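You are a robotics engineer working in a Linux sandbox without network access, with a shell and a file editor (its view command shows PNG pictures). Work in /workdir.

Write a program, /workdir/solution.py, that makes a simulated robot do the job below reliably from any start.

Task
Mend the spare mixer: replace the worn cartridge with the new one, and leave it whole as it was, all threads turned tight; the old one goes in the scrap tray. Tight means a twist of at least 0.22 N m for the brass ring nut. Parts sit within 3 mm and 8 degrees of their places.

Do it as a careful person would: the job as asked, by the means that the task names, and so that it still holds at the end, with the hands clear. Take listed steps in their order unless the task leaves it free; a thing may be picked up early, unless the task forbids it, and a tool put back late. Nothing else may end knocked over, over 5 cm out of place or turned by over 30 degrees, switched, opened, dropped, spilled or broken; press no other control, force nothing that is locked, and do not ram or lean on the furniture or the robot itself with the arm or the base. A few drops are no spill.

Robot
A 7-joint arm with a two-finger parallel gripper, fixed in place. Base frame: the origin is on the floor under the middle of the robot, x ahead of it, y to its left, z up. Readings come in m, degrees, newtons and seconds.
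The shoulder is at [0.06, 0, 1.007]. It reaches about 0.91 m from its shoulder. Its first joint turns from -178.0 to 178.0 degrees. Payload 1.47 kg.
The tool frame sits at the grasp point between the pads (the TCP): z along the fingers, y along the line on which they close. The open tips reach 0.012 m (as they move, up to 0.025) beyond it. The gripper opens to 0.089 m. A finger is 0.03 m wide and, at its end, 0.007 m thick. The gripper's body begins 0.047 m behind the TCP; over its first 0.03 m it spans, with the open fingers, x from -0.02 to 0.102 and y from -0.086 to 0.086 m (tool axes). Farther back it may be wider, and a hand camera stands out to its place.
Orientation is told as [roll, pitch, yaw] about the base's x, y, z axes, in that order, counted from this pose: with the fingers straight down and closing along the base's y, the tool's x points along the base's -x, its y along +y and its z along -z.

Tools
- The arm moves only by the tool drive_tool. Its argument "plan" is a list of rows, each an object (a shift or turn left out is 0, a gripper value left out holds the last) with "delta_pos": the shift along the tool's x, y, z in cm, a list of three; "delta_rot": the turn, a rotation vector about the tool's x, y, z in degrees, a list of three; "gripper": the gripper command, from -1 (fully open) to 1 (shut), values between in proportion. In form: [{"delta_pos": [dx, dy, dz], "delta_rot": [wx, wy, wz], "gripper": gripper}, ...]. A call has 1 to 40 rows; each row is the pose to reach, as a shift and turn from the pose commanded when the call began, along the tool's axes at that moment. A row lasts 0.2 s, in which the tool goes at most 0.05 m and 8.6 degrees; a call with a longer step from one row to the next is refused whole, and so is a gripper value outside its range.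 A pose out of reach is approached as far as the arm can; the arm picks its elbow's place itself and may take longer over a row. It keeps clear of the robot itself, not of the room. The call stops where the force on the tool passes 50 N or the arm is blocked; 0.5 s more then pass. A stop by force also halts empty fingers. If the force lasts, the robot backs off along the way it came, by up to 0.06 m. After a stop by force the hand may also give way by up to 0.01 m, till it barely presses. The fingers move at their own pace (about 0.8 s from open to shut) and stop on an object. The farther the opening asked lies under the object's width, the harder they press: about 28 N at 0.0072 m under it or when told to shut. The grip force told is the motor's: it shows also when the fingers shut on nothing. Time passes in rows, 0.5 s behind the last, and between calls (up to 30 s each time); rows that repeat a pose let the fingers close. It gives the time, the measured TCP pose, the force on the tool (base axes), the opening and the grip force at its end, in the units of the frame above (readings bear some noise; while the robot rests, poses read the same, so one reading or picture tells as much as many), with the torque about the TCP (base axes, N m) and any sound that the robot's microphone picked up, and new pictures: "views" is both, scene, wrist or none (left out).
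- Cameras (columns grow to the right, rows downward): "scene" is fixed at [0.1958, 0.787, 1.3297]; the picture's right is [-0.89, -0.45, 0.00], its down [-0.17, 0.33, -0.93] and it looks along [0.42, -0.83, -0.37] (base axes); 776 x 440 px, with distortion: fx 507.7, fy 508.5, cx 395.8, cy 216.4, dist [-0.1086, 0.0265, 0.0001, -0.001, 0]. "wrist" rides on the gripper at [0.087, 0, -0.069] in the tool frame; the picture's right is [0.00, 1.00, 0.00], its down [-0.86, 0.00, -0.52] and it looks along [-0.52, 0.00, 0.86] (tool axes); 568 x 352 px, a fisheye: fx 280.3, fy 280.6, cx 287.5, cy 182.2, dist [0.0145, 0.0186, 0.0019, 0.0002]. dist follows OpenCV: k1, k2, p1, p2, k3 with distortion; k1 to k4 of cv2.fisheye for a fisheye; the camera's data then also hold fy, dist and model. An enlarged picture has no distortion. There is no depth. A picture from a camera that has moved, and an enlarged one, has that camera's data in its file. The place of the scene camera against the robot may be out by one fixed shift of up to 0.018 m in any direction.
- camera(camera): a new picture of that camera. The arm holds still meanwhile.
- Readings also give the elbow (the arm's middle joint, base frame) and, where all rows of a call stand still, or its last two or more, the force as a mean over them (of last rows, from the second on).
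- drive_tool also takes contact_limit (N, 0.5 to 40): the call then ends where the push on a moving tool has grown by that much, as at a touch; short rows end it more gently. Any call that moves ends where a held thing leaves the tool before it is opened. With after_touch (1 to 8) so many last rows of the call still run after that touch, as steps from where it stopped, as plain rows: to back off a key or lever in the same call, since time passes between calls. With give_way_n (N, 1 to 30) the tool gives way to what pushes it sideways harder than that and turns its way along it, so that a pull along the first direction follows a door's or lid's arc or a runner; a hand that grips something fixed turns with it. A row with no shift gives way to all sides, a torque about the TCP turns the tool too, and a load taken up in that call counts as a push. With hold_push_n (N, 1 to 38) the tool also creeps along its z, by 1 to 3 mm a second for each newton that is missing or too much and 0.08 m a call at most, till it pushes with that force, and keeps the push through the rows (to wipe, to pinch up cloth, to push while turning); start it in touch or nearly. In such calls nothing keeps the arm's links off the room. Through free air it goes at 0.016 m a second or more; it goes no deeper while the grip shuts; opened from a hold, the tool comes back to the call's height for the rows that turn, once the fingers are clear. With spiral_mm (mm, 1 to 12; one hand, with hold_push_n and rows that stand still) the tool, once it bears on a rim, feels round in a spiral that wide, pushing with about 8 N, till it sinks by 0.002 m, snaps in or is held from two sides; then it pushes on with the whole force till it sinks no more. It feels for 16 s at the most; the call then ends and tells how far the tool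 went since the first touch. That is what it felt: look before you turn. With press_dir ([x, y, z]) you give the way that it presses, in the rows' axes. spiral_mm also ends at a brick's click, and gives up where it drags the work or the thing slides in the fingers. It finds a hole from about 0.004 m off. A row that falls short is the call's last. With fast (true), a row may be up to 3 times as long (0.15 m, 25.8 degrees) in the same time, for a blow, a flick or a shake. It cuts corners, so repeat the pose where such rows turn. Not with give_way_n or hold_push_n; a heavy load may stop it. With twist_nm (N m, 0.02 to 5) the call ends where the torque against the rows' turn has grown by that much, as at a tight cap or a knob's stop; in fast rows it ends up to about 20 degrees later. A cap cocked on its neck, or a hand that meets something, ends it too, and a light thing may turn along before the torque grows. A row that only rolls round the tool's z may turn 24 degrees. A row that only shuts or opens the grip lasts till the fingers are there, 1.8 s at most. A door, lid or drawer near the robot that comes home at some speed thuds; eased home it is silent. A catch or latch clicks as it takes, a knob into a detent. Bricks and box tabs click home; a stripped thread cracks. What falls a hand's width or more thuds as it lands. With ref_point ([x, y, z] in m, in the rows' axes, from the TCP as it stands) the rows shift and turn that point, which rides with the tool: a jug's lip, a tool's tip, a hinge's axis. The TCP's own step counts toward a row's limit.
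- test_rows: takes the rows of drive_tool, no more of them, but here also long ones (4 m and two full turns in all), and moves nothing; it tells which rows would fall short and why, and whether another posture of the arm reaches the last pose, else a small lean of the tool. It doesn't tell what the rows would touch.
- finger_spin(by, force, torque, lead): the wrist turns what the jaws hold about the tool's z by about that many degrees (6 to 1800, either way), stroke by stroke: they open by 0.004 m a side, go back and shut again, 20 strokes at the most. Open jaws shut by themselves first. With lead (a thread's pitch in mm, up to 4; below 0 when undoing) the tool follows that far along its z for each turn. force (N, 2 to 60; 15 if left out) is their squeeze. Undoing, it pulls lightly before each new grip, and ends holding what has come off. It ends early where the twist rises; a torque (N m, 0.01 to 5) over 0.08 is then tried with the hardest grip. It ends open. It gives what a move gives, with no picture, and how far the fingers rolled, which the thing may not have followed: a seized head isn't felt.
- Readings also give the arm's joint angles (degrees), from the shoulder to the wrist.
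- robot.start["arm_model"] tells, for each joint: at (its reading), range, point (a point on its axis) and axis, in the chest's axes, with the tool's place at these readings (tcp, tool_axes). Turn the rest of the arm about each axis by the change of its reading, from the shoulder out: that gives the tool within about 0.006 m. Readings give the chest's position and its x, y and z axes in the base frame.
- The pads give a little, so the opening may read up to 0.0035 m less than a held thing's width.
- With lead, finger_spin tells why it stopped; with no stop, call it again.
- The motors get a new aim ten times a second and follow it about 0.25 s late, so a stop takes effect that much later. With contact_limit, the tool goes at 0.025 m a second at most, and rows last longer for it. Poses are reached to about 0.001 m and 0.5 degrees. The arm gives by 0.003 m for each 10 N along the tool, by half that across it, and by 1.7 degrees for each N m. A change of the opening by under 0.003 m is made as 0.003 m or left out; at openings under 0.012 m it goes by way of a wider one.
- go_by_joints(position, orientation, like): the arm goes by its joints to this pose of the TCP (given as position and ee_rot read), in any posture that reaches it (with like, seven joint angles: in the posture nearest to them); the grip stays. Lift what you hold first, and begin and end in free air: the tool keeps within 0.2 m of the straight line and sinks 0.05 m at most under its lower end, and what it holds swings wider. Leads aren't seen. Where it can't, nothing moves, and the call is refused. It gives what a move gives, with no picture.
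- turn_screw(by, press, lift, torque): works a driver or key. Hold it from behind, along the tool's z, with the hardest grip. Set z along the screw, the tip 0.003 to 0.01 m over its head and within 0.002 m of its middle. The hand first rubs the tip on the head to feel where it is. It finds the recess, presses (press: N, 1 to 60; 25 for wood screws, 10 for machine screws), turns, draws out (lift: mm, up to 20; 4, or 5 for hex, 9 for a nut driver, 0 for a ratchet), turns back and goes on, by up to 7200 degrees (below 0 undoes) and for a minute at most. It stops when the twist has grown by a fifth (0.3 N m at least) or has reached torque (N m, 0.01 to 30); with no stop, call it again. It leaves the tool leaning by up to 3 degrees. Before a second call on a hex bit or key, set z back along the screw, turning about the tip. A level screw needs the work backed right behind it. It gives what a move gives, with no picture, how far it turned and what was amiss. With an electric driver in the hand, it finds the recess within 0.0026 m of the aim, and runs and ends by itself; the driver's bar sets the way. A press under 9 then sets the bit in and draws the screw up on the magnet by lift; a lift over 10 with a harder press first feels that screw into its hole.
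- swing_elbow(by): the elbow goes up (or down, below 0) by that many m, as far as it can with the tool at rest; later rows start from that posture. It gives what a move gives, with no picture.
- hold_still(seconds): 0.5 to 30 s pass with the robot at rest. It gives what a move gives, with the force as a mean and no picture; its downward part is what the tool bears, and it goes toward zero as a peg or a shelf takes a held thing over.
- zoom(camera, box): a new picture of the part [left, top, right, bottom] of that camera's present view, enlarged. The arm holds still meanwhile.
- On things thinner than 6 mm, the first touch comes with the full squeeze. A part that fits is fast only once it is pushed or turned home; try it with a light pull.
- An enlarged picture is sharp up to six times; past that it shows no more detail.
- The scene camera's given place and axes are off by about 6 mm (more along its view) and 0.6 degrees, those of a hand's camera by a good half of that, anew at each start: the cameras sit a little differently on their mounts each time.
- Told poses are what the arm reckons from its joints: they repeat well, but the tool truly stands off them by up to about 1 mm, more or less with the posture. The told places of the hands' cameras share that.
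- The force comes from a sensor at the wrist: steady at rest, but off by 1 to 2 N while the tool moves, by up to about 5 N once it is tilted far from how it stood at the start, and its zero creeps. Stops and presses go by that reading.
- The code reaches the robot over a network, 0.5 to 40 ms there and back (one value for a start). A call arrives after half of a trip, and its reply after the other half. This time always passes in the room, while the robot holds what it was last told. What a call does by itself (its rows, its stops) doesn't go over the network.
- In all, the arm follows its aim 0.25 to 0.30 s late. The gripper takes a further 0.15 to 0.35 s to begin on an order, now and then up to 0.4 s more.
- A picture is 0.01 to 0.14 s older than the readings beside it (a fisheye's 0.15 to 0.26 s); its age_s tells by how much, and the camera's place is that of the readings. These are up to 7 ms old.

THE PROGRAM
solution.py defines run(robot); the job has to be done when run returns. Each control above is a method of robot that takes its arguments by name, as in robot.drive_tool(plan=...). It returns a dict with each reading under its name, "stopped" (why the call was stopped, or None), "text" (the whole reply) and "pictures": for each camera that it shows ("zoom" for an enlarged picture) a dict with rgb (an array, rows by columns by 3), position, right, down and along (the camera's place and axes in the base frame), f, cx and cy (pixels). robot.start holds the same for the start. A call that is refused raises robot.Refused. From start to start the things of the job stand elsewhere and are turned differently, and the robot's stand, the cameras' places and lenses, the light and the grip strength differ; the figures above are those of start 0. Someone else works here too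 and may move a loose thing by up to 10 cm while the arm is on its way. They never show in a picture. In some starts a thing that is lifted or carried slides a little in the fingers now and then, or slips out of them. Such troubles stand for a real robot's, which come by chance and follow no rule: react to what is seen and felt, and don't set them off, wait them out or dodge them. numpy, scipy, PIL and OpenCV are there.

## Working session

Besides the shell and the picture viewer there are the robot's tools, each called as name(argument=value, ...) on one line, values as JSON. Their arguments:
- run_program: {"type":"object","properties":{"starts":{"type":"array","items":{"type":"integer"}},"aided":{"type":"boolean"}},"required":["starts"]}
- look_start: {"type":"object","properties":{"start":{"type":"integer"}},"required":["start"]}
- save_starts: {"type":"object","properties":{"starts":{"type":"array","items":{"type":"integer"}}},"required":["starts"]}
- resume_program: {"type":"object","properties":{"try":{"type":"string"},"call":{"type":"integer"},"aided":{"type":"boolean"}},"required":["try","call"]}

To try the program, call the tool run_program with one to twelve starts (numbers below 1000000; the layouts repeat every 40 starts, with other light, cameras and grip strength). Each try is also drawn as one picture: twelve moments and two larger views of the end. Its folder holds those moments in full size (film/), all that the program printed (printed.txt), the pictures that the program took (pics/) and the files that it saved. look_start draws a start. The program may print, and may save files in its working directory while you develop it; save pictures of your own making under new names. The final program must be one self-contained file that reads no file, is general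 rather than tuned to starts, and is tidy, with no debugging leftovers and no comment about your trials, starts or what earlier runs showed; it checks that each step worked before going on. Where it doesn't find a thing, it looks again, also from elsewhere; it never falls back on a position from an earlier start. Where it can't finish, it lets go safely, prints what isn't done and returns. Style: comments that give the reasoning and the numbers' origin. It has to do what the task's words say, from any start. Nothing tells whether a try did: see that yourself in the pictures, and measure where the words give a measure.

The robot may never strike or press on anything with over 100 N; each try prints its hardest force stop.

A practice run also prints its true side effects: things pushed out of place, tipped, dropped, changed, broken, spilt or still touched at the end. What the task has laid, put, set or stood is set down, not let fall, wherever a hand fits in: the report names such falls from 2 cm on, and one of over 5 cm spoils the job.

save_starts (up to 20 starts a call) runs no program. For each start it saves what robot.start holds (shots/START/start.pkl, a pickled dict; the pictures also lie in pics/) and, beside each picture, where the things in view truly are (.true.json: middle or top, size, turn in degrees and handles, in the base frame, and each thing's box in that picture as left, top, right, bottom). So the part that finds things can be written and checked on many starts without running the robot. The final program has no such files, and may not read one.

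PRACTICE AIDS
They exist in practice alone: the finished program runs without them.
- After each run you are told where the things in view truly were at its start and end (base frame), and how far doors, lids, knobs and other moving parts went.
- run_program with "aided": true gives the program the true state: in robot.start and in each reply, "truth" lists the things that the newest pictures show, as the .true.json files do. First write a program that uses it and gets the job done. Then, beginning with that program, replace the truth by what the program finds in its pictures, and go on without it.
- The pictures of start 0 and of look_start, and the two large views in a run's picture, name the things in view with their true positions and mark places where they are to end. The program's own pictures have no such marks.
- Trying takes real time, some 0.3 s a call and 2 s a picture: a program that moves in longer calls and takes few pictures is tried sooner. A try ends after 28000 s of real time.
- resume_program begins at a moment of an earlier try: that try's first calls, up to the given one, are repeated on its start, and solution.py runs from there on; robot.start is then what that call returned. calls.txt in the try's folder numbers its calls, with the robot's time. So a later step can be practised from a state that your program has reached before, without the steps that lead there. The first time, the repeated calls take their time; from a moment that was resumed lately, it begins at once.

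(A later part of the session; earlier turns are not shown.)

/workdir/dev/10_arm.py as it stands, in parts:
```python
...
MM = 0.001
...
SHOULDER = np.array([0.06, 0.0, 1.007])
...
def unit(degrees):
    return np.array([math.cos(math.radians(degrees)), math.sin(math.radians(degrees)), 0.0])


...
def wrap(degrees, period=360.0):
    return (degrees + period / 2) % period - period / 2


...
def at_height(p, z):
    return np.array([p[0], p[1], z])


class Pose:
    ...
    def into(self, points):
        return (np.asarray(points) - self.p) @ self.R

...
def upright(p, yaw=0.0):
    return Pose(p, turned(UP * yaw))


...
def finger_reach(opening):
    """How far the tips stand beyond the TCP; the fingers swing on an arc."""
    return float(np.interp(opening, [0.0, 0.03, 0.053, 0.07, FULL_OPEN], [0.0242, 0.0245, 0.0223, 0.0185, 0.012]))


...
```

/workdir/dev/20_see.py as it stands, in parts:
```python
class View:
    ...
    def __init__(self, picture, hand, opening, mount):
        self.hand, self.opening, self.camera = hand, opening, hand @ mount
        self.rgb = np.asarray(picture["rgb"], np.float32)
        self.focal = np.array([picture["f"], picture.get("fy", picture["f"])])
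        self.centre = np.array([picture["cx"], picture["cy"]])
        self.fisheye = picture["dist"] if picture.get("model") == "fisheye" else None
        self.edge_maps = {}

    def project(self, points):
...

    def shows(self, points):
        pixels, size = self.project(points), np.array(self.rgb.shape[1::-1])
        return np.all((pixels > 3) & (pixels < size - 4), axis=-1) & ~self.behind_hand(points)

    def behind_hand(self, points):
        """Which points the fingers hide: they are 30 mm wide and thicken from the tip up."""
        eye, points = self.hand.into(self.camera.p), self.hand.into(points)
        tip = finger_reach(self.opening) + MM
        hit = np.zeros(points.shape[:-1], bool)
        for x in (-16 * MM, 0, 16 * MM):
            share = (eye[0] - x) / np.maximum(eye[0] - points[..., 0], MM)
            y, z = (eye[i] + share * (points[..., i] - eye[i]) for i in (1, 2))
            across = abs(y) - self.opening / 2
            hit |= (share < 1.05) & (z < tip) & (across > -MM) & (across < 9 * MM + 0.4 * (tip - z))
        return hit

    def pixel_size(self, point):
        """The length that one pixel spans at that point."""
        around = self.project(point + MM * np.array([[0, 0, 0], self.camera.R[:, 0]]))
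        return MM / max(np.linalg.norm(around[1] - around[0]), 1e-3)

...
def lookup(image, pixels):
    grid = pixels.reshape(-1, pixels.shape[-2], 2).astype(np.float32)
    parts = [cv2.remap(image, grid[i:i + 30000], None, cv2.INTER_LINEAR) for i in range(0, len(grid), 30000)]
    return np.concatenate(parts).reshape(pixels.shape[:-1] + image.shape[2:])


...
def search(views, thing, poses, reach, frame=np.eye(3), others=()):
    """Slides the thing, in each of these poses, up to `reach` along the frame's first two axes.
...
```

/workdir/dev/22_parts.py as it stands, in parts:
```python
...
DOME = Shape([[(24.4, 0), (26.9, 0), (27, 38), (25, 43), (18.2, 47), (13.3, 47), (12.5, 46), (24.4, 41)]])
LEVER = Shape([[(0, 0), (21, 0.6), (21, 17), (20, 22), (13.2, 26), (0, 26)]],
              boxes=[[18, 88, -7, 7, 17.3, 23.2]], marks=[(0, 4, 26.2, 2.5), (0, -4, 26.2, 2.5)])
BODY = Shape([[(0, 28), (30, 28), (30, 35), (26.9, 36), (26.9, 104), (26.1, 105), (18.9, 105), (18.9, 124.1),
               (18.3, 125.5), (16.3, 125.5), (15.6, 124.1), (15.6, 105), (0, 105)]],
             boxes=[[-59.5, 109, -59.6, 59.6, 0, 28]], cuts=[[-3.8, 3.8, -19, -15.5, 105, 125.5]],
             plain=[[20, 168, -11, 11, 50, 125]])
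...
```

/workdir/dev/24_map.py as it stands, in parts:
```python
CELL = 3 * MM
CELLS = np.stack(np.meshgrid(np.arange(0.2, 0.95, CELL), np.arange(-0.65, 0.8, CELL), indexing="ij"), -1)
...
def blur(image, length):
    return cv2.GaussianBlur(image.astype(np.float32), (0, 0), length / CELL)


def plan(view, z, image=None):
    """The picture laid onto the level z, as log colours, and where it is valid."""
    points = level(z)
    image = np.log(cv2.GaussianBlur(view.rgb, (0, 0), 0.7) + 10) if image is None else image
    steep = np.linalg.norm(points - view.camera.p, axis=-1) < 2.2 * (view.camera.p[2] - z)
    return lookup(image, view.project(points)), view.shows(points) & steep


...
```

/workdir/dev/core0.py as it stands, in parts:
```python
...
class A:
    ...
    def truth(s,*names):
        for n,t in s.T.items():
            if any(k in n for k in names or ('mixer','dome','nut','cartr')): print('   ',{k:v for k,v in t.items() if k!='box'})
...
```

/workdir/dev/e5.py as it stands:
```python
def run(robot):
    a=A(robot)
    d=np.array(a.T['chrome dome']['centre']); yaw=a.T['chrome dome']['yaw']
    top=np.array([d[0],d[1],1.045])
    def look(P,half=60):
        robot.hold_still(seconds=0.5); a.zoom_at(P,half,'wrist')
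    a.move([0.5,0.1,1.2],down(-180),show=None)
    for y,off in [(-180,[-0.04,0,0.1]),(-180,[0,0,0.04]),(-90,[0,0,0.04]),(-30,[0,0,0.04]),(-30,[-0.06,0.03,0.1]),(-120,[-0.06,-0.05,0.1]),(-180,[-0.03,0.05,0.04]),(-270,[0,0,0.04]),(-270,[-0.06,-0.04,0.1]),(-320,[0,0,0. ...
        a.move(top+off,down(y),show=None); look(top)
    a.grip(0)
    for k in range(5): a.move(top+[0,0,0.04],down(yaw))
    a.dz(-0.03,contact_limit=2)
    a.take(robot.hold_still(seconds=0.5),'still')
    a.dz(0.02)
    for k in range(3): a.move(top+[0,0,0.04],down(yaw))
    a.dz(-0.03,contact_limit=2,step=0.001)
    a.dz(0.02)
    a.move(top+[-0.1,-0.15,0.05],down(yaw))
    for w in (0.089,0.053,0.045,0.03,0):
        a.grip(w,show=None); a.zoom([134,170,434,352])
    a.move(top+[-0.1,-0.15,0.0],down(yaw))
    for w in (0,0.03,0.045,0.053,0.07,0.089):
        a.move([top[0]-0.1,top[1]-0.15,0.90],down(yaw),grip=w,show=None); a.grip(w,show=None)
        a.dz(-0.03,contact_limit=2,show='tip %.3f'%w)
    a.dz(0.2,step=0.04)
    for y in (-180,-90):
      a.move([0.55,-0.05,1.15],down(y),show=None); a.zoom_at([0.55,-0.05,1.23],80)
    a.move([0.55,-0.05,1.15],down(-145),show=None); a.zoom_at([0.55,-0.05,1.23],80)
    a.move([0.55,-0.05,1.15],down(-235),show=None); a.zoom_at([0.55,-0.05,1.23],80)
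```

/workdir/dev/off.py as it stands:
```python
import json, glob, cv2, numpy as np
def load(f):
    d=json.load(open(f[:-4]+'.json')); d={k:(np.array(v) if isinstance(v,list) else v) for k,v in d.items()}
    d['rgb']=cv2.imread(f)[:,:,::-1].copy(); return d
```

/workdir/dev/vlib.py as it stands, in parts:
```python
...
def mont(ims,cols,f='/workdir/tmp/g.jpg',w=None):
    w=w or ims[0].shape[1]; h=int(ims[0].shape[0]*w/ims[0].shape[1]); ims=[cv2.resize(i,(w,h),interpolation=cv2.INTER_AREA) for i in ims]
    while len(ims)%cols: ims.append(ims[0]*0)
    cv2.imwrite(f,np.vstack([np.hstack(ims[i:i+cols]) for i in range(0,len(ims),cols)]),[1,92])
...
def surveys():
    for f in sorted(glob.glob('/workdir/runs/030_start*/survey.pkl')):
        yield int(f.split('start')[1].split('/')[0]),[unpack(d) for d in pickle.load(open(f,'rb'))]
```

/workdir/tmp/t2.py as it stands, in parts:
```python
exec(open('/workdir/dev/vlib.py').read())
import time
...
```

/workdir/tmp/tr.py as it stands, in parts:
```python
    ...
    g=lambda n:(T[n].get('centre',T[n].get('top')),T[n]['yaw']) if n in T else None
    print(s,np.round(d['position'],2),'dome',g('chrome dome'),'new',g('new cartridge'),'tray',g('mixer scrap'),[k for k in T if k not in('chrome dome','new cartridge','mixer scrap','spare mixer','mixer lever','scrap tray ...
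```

View /workdir/tmp/g.jpg

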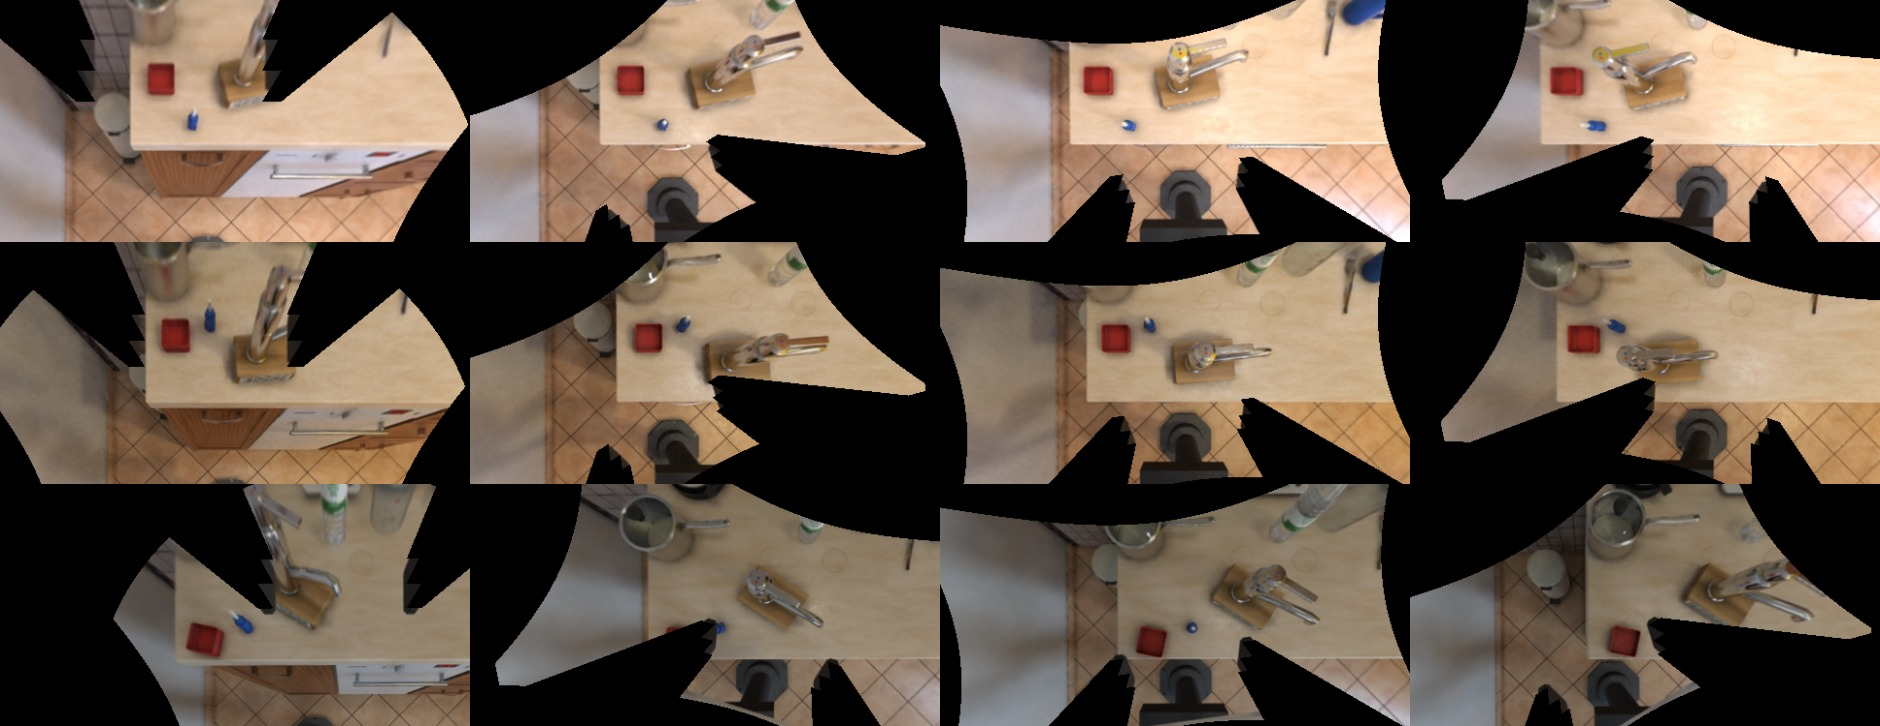

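```bash
cd /workdir; python - <<'EOF'
s=open('/workdir/dev/20_see.py').read()
a=s.index('    def shows(self'); b=s.index('    def pixel_size')
s=s[:a]+'''    def shows(self, points):
        return lookup(self.clear, self.project(points)) > 0.99

    def clear_of_fingers(self):
        """The fingers are 30 mm wide and thicken from the tip up; this covers them with 1 mm to spare."""
        clear = np.zeros(self.rgb.shape[:2], np.float32)
        clear[3:-3, 3:-3] = 1
        tip = finger_reach(self.opening) + MM
        for side in (-1, 1):
            corners = [(x, side * (self.opening / 2 + across), tip - up) for x in (-16 * MM, 16 * MM)
                       for up in np.arange(0, 0.071, 0.01) for across in (-MM, 9 * MM + 0.4 * up)]
            cv2.fillConvexPoly(clear, cv2.convexHull(self.project(self.hand.out(corners)).astype(np.int32)), 0)
        return clear

'''+s[b:]
s=s.replace("        self.edge_maps = {}\n","        self.clear = self.clear_of_fingers()\n        self.edge_maps = {}\n")
s=s.replace('''    grid = pixels.reshape(-1, pixels.shape[-2], 2).astype(np.float32)
    parts = [cv2.remap(image, grid[i:i + 30000], None, cv2.INTER_LINEAR) for i in range(0, len(grid), 30000)]
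    return np.concatenate(parts).reshape(pixels.shape[:-1] + image.shape[2:])''','''    grid = pixels.reshape(-1, pixels.shape[-2], 2).astype(np.float32)
    return cv2.remap(image, grid, None, cv2.INTER_LINEAR).reshape(pixels.shape[:-1] + image.shape[2:])''')
open('/workdir/dev/20_see.py','w').write(s)
EOF
cat >> dev/24_map.py <<'EOF'


def peaks(score, z, apart, count):
    """The places of the highest values, `apart` from each other."""
    score, found = score.copy(), []
    while len(found) < count and score.max() > 0:
        found.append(at_height(CELLS[np.unravel_index(score.argmax(), score.shape)], z))
        score[np.linalg.norm(CELLS - found[-1][:2], axis=-1) < apart] = 0
    return found


def patches(views, z, tint, size, count=3):
    """Where on the level z a patch of about that size stands out by its tint (weights of log red, green, blue)."""
    total, seen = 0, 0
    for view in views:
        image, valid = plan(view, z)
        total, seen = total + image @ np.array(tint) * valid, seen + valid
    mean = lambda length: blur(total, length) / (blur(seen, length) + 0.05)
    near = np.linalg.norm(CELLS - SHOULDER[:2], axis=-1) < 0.76
    return peaks((mean(size / 4) - mean(size)) * near * (seen > 0), z, size, count)
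EOF
cat > tmp/t3.py <<'EOF'
exec(open('/workdir/dev/vlib.py').read())
import time
WHOLE=[(BODY,0),(DOME,0.105),(LEVER,0.154)]
Z={41:.859,42:.859,43:.85,44:.856,47:.865,50:.853,51:.871,54:.868,58:.868,62:.865,67:.856,76:.865}
for s,vs in surveys():
    z=Z[s]; T=truth(s%40); t=time.time()
    tr={'mixer':np.array(T['spare mixer']['centre']),'cart':np.array(T['new cartridge']['centre']),'tray':np.array(T['mixer scrap']['top'])}
    out=[]
    for name,h,tint,size in (('mixer',0.028,(0,1,-1),0.13),('cart',0.025,(-1,0,1),0.03),('tray',0.01,(1,-1,0),0.08)):
        P=patches(vs,z+h,tint,size)
        out.append((name,[int(np.linalg.norm((p-tr[name])[:2])*1000) for p in P]))
    print(s,out,round(time.time()-t,1))
EOF
python tmp/t3.py
```

```text
41 [('mixer', [22, 397, 500]), ('cart', [1, 279, 209]), ('tray', [4, 320, 679])] 0.4
42 [('mixer', [392, 68, 635]), ('cart', [3, 158, 98]), ('tray', [7, 639, 239])] 0.4
43 [('mixer', [19, 429, 578]), ('cart', [5, 338, 343]), ('tray', [6, 362, 323])] 0.3
44 [('mixer', [74, 468, 459]), ('cart', [3, 418, 396]), ('tray', [10, 344, 228])] 0.4
47 [('mixer', [411, 84, 345]), ('cart', [3, 644, 346]), ('tray', [3, 522, 594])] 0.3
50 [('mixer', [65, 593, 417]), ('cart', [4, 177, 387]), ('tray', [5, 333, 263])] 0.4
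51 [('mixer', [25, 460, 385]), ('cart', [3, 380, 357]), ('tray', [1, 352, 246])] 0.3
54 [('mixer', [15, 561, 444]), ('cart', [5, 195, 196]), ('tray', [3, 366, 313])] 0.4
58 [('mixer', [22, 541, 503]), ('cart', [4, 385, 373]), ('tray', [3, 261, 250])] 0.3
62 [('mixer', [483, 82, 444]), ('cart', [4, 587, 273]), ('tray', [3, 584, 517])] 0.4
67 [('mixer', [7, 1027, 348]), ('cart', [4, 154, 216]), ('tray', [10, 262, 293])] 0.3
76 [('mixer', [18, 471, 489]), ('cart', [9, 331, 166]), ('tray', [18, 261, 381])] 0.4
```

```bash
cd /workdir; python - <<'EOF'
s=open('/workdir/dev/24_map.py').read()
a=s.index('def peaks(')
s=s[:a]+'''def peaks(score, apart, count):
    """The cells with the highest values, `apart` from each other."""
    score, found = score.copy(), []
    while len(found) < count and score.max() > 0:
        found.append(np.unravel_index(score.argmax(), score.shape))
        score[np.linalg.norm(CELLS - CELLS[found[-1]], axis=-1) < apart] = 0
    return found


def patches(views, z, tint, size, count=3):
    """Poses of rectangles of that size on the level z that stand out by their tint (weights of log R, G, B)."""
    plans = [plan(view, z) for view in views]
    shade = np.max([np.where(valid, image @ np.array(tint), -9) for image, valid in plans], 0).astype(np.float32)
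    seen = shade > -9
    shade[~seen] = np.median(shade[seen])
    yaws, contrasts = np.arange(0, 180, 5), []
    line = np.arange(-45, 46) * CELL
    for yaw in yaws:
        inside = upright(np.zeros(3), yaw).into(np.stack(np.meshgrid(line, line, [0], indexing="ij"), -1))[:, :, 0, :2]
        beyond = (abs(inside) - np.array(size) / 2).max(-1)
        core, rim = beyond < 0, (beyond > 0) & (beyond < 15 * MM)
        contrasts.append(cv2.filter2D(shade, -1, core / core.sum() - rim / rim.sum()))
    near = np.linalg.norm(CELLS - SHOULDER[:2], axis=-1) < 0.76
    return [upright(at_height(CELLS[cell], z), yaws[np.argmax(contrasts, 0)[cell]])
            for cell in peaks(np.max(contrasts, 0) * near, max(size), count)]
'''
open('/workdir/dev/24_map.py','w').write(s)
EOF
cat > tmp/t3.py <<'EOF'
exec(open('/workdir/dev/vlib.py').read())
import time
WHOLE=[(BODY,0),(DOME,0.105),(LEVER,0.154)]
Z={41:.859,42:.859,43:.85,44:.856,47:.865,50:.853,51:.871,54:.868,58:.868,62:.865,67:.856,76:.865}
for s,vs in surveys():
    z=Z[s]; T=truth(s%40); t=time.time()
    my=T['spare mixer']['yaw']
    tr={'mixer':np.array(T['chrome dome']['centre'])+0.025*unit(my),'cart':np.array(T['new cartridge']['centre']),'tray':np.array(T['mixer scrap']['top'])}
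    out=[]
    for name,h,tint,size,y in (('mixer',0.028,(0,1,-1),(0.168,0.119),my),('cart',0.025,(-1,0,1),(0.035,0.035),0),('tray',0.02,(1,-1,0),(0.08,0.08),T['mixer scrap']['yaw'])):
        P=patches(vs,z+h,tint,size)
        out.append((name,[int(np.linalg.norm((p.p-tr[name])[:2])*1000) for p in P],round(wrap(P[0].yaw-y,180 if name=='mixer' else 90))))
        if name=='mixer':
            res=[]
            for p in P:
              for flip in (0,180):
                ps=[upright(at_height(p.p,z)-0.025*unit(p.yaw+flip),p.yaw+flip+d) for d in (-5,0,5)]
                res.append(round(np.mean([r[0][0] for r in (search([v],WHOLE,ps,0.018) for v in vs) if r]),2))
            out.append((round(wrap(P[0].yaw-my)),res))
    print(s,out,round(time.time()-t,1))
EOF
python tmp/t3.py
```

```text
41 [('mixer', [4, 637, 486], 2), (-178, [np.float64(0.14), np.float64(0.39), np.float64(0.03), np.float64(0.04), np.float64(0.09), np.float64(0.05)]), ('cart', [4, 137, 445], 30), ('tray', [1, 317, 220], 0)] 1.7
42 [('mixer', [5, 270, 387], 0), (-180, [np.float64(0.16), np.float64(0.44), np.float64(0.09), np.float64(0.13), np.float64(0.23), np.float64(0.1)]), ('cart', [5, 501, 750], -45), ('tray', [4, 343, 239], 0)] 1.6
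43 [('mixer', [8, 270, 709], -3), (177, [np.float64(0.12), np.float64(0.4), np.float64(0.2), np.float64(0.14), np.float64(0.04), np.float64(0.03)]), ('cart', [2, 376, 224], -30), ('tray', [10, 355, 280], -3)] 1.6
44 [('mixer', [42, 717, 286], 77), (-103, [np.float64(0.08), np.float64(0.09), np.float64(0.03), np.float64(0.03), np.float64(0.12), np.float64(0.14)]), ('cart', [6, 401, 418], -30), ('tray', [4, 376, 542], 0)] 1.7
47 [('mixer', [5, 267, 604], 2), (-178, [np.float64(0.15), np.float64(0.42), np.float64(0.09), np.float64(0.19), np.float64(0.05), np.float64(0.04)]), ('cart', [5, 767, 456], -30), ('tray', [3, 238, 188], -1)] 1.6
50 [('mixer', [10, 380, 574], 1), (-179, [np.float64(0.14), np.float64(0.37), np.float64(0.12), np.float64(0.16), np.float64(0.08), np.float64(0.11)]), ('cart', [1, 250, 71], -40), ('tray', [12, 147, 299], 0)] 1.6
51 [('mixer', [0, 505, 237], 0), (-180, [np.float64(0.13), np.float64(0.43), np.float64(0.04), np.float64(0.07), np.float64(0.14), np.float64(0.15)]), ('cart', [7, 378, 243], 0), ('tray', [3, 360, 487], 0)] 1.7
54 [('mixer', [1, 705, 296], -1), (179, [np.float64(0.14), np.float64(0.38), np.float64(0.06), np.float64(0.04), np.float64(0.16), np.float64(0.16)]), ('cart', [7, 318, 192], -40), ('tray', [3, 355, 204], 2)] 1.7
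58 [('mixer', [20, 664, 593], -5), (175, [np.float64(0.2), np.float64(0.29), np.float64(0.09), np.float64(0.24), np.float64(0.05), np.float64(0.07)]), ('cart', [6, 67, 109], 40), ('tray', [9, 645, 278], -5)] 1.6
62 [('mixer', [11, 616, 366], 4), (-176, [np.float64(0.24), np.float64(0.46), np.float64(0.25), np.float64(0.3), np.float64(0.08), np.float64(0.07)]), ('cart', [6, 503, 415], -30), ('tray', [0, 580, 298], -2)] 1.6
67 [('mixer', [13, 915, 309], -1), (179, [np.float64(0.15), np.float64(0.35), np.float64(0.16), np.float64(0.19), np.float64(0.3), np.float64(0.26)]), ('cart', [2, 140, 107], -10), ('tray', [12, 260, 268], 9)] 1.6
76 [('mixer', [52, 598, 279], -3), (177, [np.float64(0.11), np.float64(0.13), np.float64(0.04), np.float64(0.04), np.float64(0.12), np.float64(0.12)]), ('cart', [18, 206, 219], 0), ('tray', [9, 410, 72], 0)] 1.6
```

```bash
cd /workdir; cat > tmp/t4.py <<'EOF'
exec(open('/workdir/dev/vlib.py').read())
Z={41:.859,42:.859,43:.85,44:.856,47:.865,50:.853,51:.871,54:.868,58:.868,62:.865,67:.856,76:.865}
ims=[]
for s,vs in surveys():
    if s not in (44,76,58): continue
    plans=[plan(v,Z[s]+0.028) for v in vs]
    for im,ok in plans: ims.append(np.clip((np.exp(im)-10)*ok[...,None],0,255).astype(np.uint8)[::-1,::-1,::-1])
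    shade = np.max([np.where(valid, image @ np.array((0,1,-1)), -9) for image, valid in plans], 0)
    ims.append(cv2.applyColorMap(np.clip(shade*300,0,255).astype(np.uint8)[::-1,::-1],cv2.COLORMAP_JET))
mont(ims,5,w=400)
EOF
python tmp/t4.py
```

```text
(no output)
```

View /workdir/tmp/g.jpg

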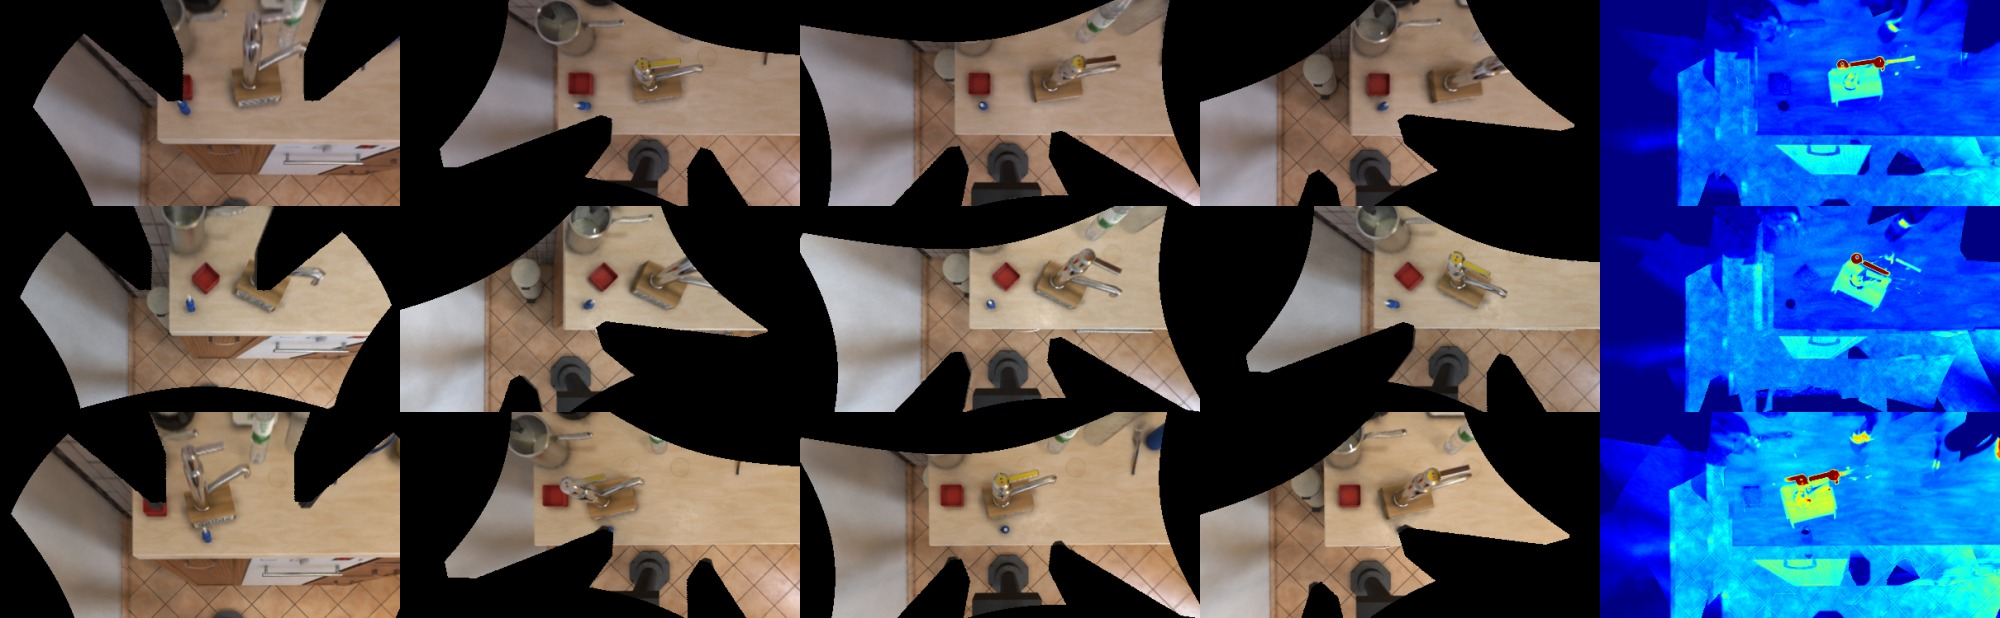

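```bash
cd /workdir; python - <<'EOF'
s=open('/workdir/dev/24_map.py').read()
s=s.replace('''    shade = np.max([np.where(valid, image @ np.array(tint), -9) for image, valid in plans], 0).astype(np.float32)
''','''    shades = np.sort([np.where(valid, image @ np.array(tint), -9) for image, valid in plans], 0).astype(np.float32)
    shade = np.where(shades[-2] > -9, shades[-2], shades[-1])
''')
open('/workdir/dev/24_map.py','w').write(s)
EOF
sed -i 's/res.append(round(np.mean/res.append(round(100*np.mean/; s/if r\]),2))/if r])))/' tmp/t3.py; python tmp/t3.py
```

```text
41 [('mixer', [7, 543, 645], 2), (-178, [14, 39, 13, 11, 6, 5]), ('cart', [2, 410, 134], 0), ('tray', [1, 314, 264], 0)] 1.7
42 [('mixer', [3, 290, 419], 0), (-180, [16, 43, 11, 14, 9, 10]), ('cart', [3, 447, 58], 0), ('tray', [4, 632, 365], 0)] 1.7
43 [('mixer', [4, 329, 501], -3), (177, [13, 41, 16, 13, 7, 7]), ('cart', [4, 346, 159], 0), ('tray', [5, 323, 373], 2)] 1.7
44 [('mixer', [5, 577, 502], 2), (-178, [17, 40, 18, 20, 6, 6]), ('cart', [5, 371, 328], 0), ('tray', [4, 411, 341], 0)] 1.6
47 [('mixer', [2, 243, 394], 2), (-178, [15, 42, 11, 15, 21, 19]), ('cart', [3, 273, 173], 0), ('tray', [3, 524, 183], -1)] 1.6
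50 [('mixer', [3, 370, 308], 1), (-179, [15, 36, 29, 29, 20, 12]), ('cart', [5, 274, 221], 0), ('tray', [5, 161, 544], 0)] 1.5
51 [('mixer', [0, 379, 509], 0), (-180, [13, 43, 5, 6, 20, 7]), ('cart', [3, 237, 378], 0), ('tray', [3, 408, 409], 0)] 1.6
54 [('mixer', [2, 546, 463], -1), (179, [13, 38, 7, 7, 9, 11]), ('cart', [3, 320, 195], 0), ('tray', [3, 670, 506], 2)] 1.5
58 [('mixer', [6, 647, 539], 0), (-180, [19, 42, 23, 7, 8, 7]), ('cart', [2, 375, 291], 0), ('tray', [9, 253, 389], 5)] 1.5
62 [('mixer', [11, 450, 451], -1), (179, [24, 47, 23, 19, 6, 6]), ('cart', [4, 933, 273], 0), ('tray', [2, 577, 355], -2)] 1.5
67 [('mixer', [7, 303, 374], -1), (179, [14, 34, 32, 25, 14, 12]), ('cart', [7, 148, 101], 0), ('tray', [5, 260, 251], 9)] 1.5
76 [('mixer', [34, 471, 225], 12), (-168, [12, 13, 12, 13, 17, 17]), ('cart', [294, 330, 9], 10), ('tray', [7, 261, 483], 0)] 1.5
```

```bash
cd /workdir; cat > tmp/t4.py <<'EOF'
exec(open('/workdir/dev/vlib.py').read())
ims=[]
for s,vs in surveys():
    if s not in (76,): continue
    plans=[plan(v,0.865+0.028) for v in vs]
    for im,ok in plans: ims.append(np.clip((np.exp(im)-10)*ok[...,None],0,255).astype(np.uint8)[::-1,::-1,::-1][30:200,100:330])
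    for tint,o in (((0,1,-1),0),((-1,0,1),0.5)):
        shades = np.sort([np.where(valid, image @ np.array(tint), -9) for image, valid in plans], 0).astype(np.float32)
        shade = np.where(shades[-2] > -9, shades[-2], shades[-1])
        ims.append(cv2.applyColorMap(np.clip((shade+o)*250,0,255).astype(np.uint8)[::-1,::-1][30:200,100:330],cv2.COLORMAP_JET))
    print([v.hand.p for v in vs])
mont(ims,3,w=600)
EOF
python tmp/t4.py
```

```text
[array([ 0.32, -0.04,  1.27]), array([ 0.5 , -0.14,  1.2 ]), array([0.48, 0.06, 1.2 ]), array([0.45, 0.24, 1.2 ])]
```

View /workdir/tmp/g.jpg

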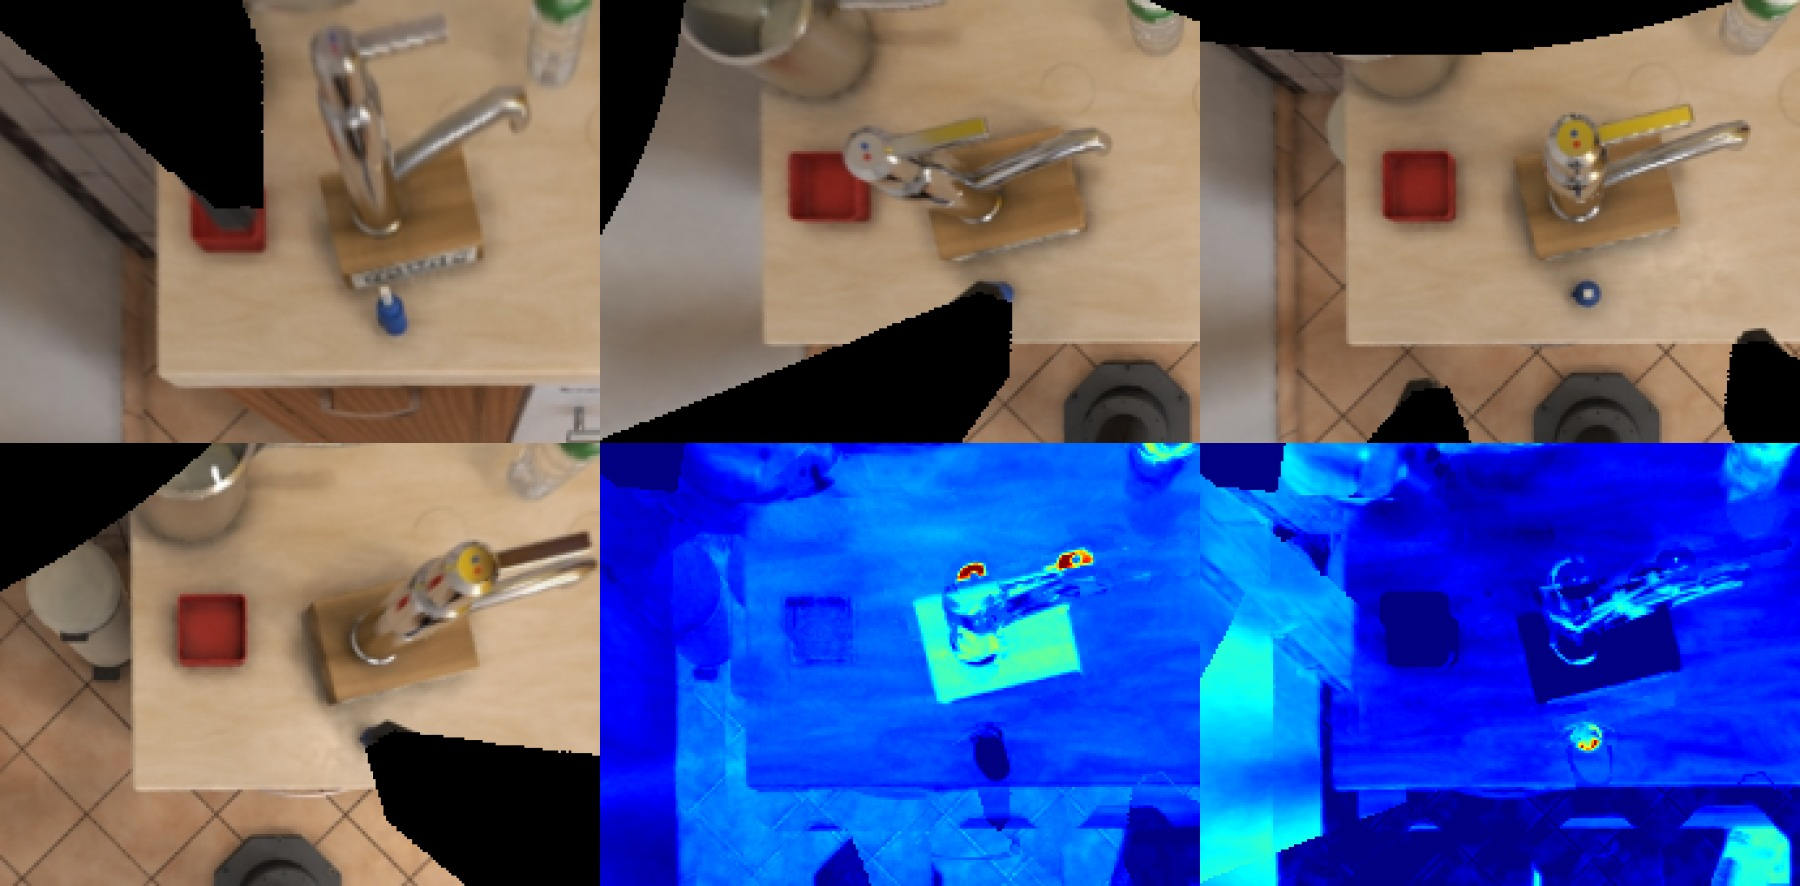

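```bash
cd /workdir; python - <<'EOF'
s=open('/workdir/dev/24_map.py').read()
a=s.index('    plans = [plan(view, z) for view in views]\n    shades'); b=s.index('    yaws, contrasts')
s=s[:a]+'''    shade = np.zeros(CELLS.shape[:2])
    for view in views:
        image, valid = plan(view, z)
        tinted = image @ np.array(tint)
        shade = np.maximum(shade, valid * (1 - abs(tinted - np.median(tinted[valid]) - 1)))
'''+s[b:]
open('/workdir/dev/24_map.py','w').write(s)
EOF
sed -i 's/(0,1,-1),(0.168/(0,3,-3),(0.168/; s/(-1,0,1),(0.035/(-0.7,0,0.7),(0.035/; s/(1,-1,0),(0.08/(0.9,-0.9,0),(0.08/; s/    z=Z\[s\]; /    vs=vs[1:]; z=counter_height(vs); print(round(z,3),end=" "); /' tmp/t3.py; python tmp/t3.py
```

```text
0.862 41 [('mixer', [4, 641, 520], 2), (-178, [13, 39, 5, 7, 5, 4]), ('cart', [7, 442, 342], 0), ('tray', [2, 314, 221], 0)] 1.5
0.865 42 [('mixer', [11, 425, 590], 0), (-180, [16, 46, 11, 8, 5, 5]), ('cart', [5, 443, 447], -40), ('tray', [3, 226, 398], 0)] 1.5
0.856 43 [('mixer', [7, 463, 258], 2), (-178, [13, 46, 10, 12, 4, 7]), ('cart', [5, 283, 241], 0), ('tray', [8, 311, 321], 2)] 1.5
0.859 44 [('mixer', [18, 462, 448], 2), (-178, [17, 38, 18, 19, 10, 9]), ('cart', [7, 397, 357], 0), ('tray', [4, 341, 458], 0)] 1.5
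0.868 47 [('mixer', [0, 596, 539], 2), (-178, [13, 44, 5, 5, 22, 9]), ('cart', [3, 36, 306], 0), ('tray', [3, 275, 150], -1)] 1.4
0.868 50 [('mixer', [7, 437, 649], 1), (-179, [15, 43, 9, 8, 6, 4]), ('cart', [9, 184, 241], 0), ('tray', [7, 241, 353], 0)] 1.5
0.874 51 [('mixer', [0, 372, 517], 0), (-180, [13, 43, 10, 10, 3, 3]), ('cart', [6, 239, 347], 0), ('tray', [8, 405, 210], 0)] 1.6
0.874 54 [('mixer', [2, 694, 580], -1), (179, [14, 36, 4, 5, 3, 4]), ('cart', [9, 315, 314], 40), ('tray', [9, 166, 359], 2)] 1.6
0.865 58 [('mixer', [7, 409, 388], 0), (-180, [16, 41, 38, 32, 8, 10]), ('cart', [4, 386, 354], 0), ('tray', [6, 164, 259], -5)] 1.6
0.868 62 [('mixer', [11, 581, 643], -1), (179, [14, 42, 27, 13, 6, 4]), ('cart', [4, 415, 464], 0), ('tray', [0, 294, 300], -2)] 1.5
0.859 67 [('mixer', [7, 565, 966], -1), (179, [15, 35, 19, 12, 23, 14]), ('cart', [7, 541, 268], 0), ('tray', [9, 238, 212], -1)] 1.6
0.862 76 [('mixer', [8, 600, 591], 2), (-178, [13, 45, 34, 34, 5, 7]), ('cart', [10, 312, 270], 40), ('tray', [7, 261, 156], 0)] 1.6
```

```bash
cd /workdir; cat >> dev/24_map.py <<'EOF'


def disc(radius):
    return cv2.getStructuringElement(cv2.MORPH_ELLIPSE, (2 * round(radius / CELL) + 1,) * 2)


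def bare_counter(views, z, around):
    """The cells that show smooth worktop, joined to that which lies round the point `around`."""
    ring = abs(np.linalg.norm(CELLS - around[:2], axis=-1) - 0.13) < 0.02
    bare = np.zeros(ring.shape, bool)
    for view in views:
        image, valid = plan(view, z)
        slope = np.linalg.norm(np.concatenate(np.gradient(image, axis=(0, 1)), -1), axis=-1)
        smooth = valid & (slope < 0.06)
        if (ring & smooth).sum() < 300:
            continue
        hue = blur(np.diff(image), CELL)
        like = smooth & (np.linalg.norm(hue - np.median(hue[ring & smooth], 0), axis=-1) < 0.1)
        labels = cv2.connectedComponents(cv2.morphologyEx(like.astype(np.uint8), cv2.MORPH_OPEN, disc(9 * MM)))[1]
        sizes = np.bincount(labels[ring], minlength=labels.max() + 1)
        bare |= (sizes > 150)[labels] & (labels > 0)
    return bare
EOF
cat > tmp/t5.py <<'EOF'
exec(open('/workdir/dev/vlib.py').read())
ims=[]
for s,vs in surveys():
    vs=vs[1:]; z=0.865; T=truth(s%40)
    bare=bare_counter(vs,z,np.array(T['chrome dome']['centre'])+0.025*unit(T['spare mixer']['yaw']))
    im=np.zeros(CELLS.shape[:2]+(3,))
    for v in (vs[0],vs[2],vs[1]):
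        a,ok=plan(v,z); im[ok]=np.exp(a[ok])-10
    im[bare]*=[0.6,1,0.6]
    ims.append(np.clip(im,0,255).astype(np.uint8)[::-1,::-1,::-1])
mont(ims,3,w=600)
EOF
python tmp/t5.py
```

```text
(no output)
```

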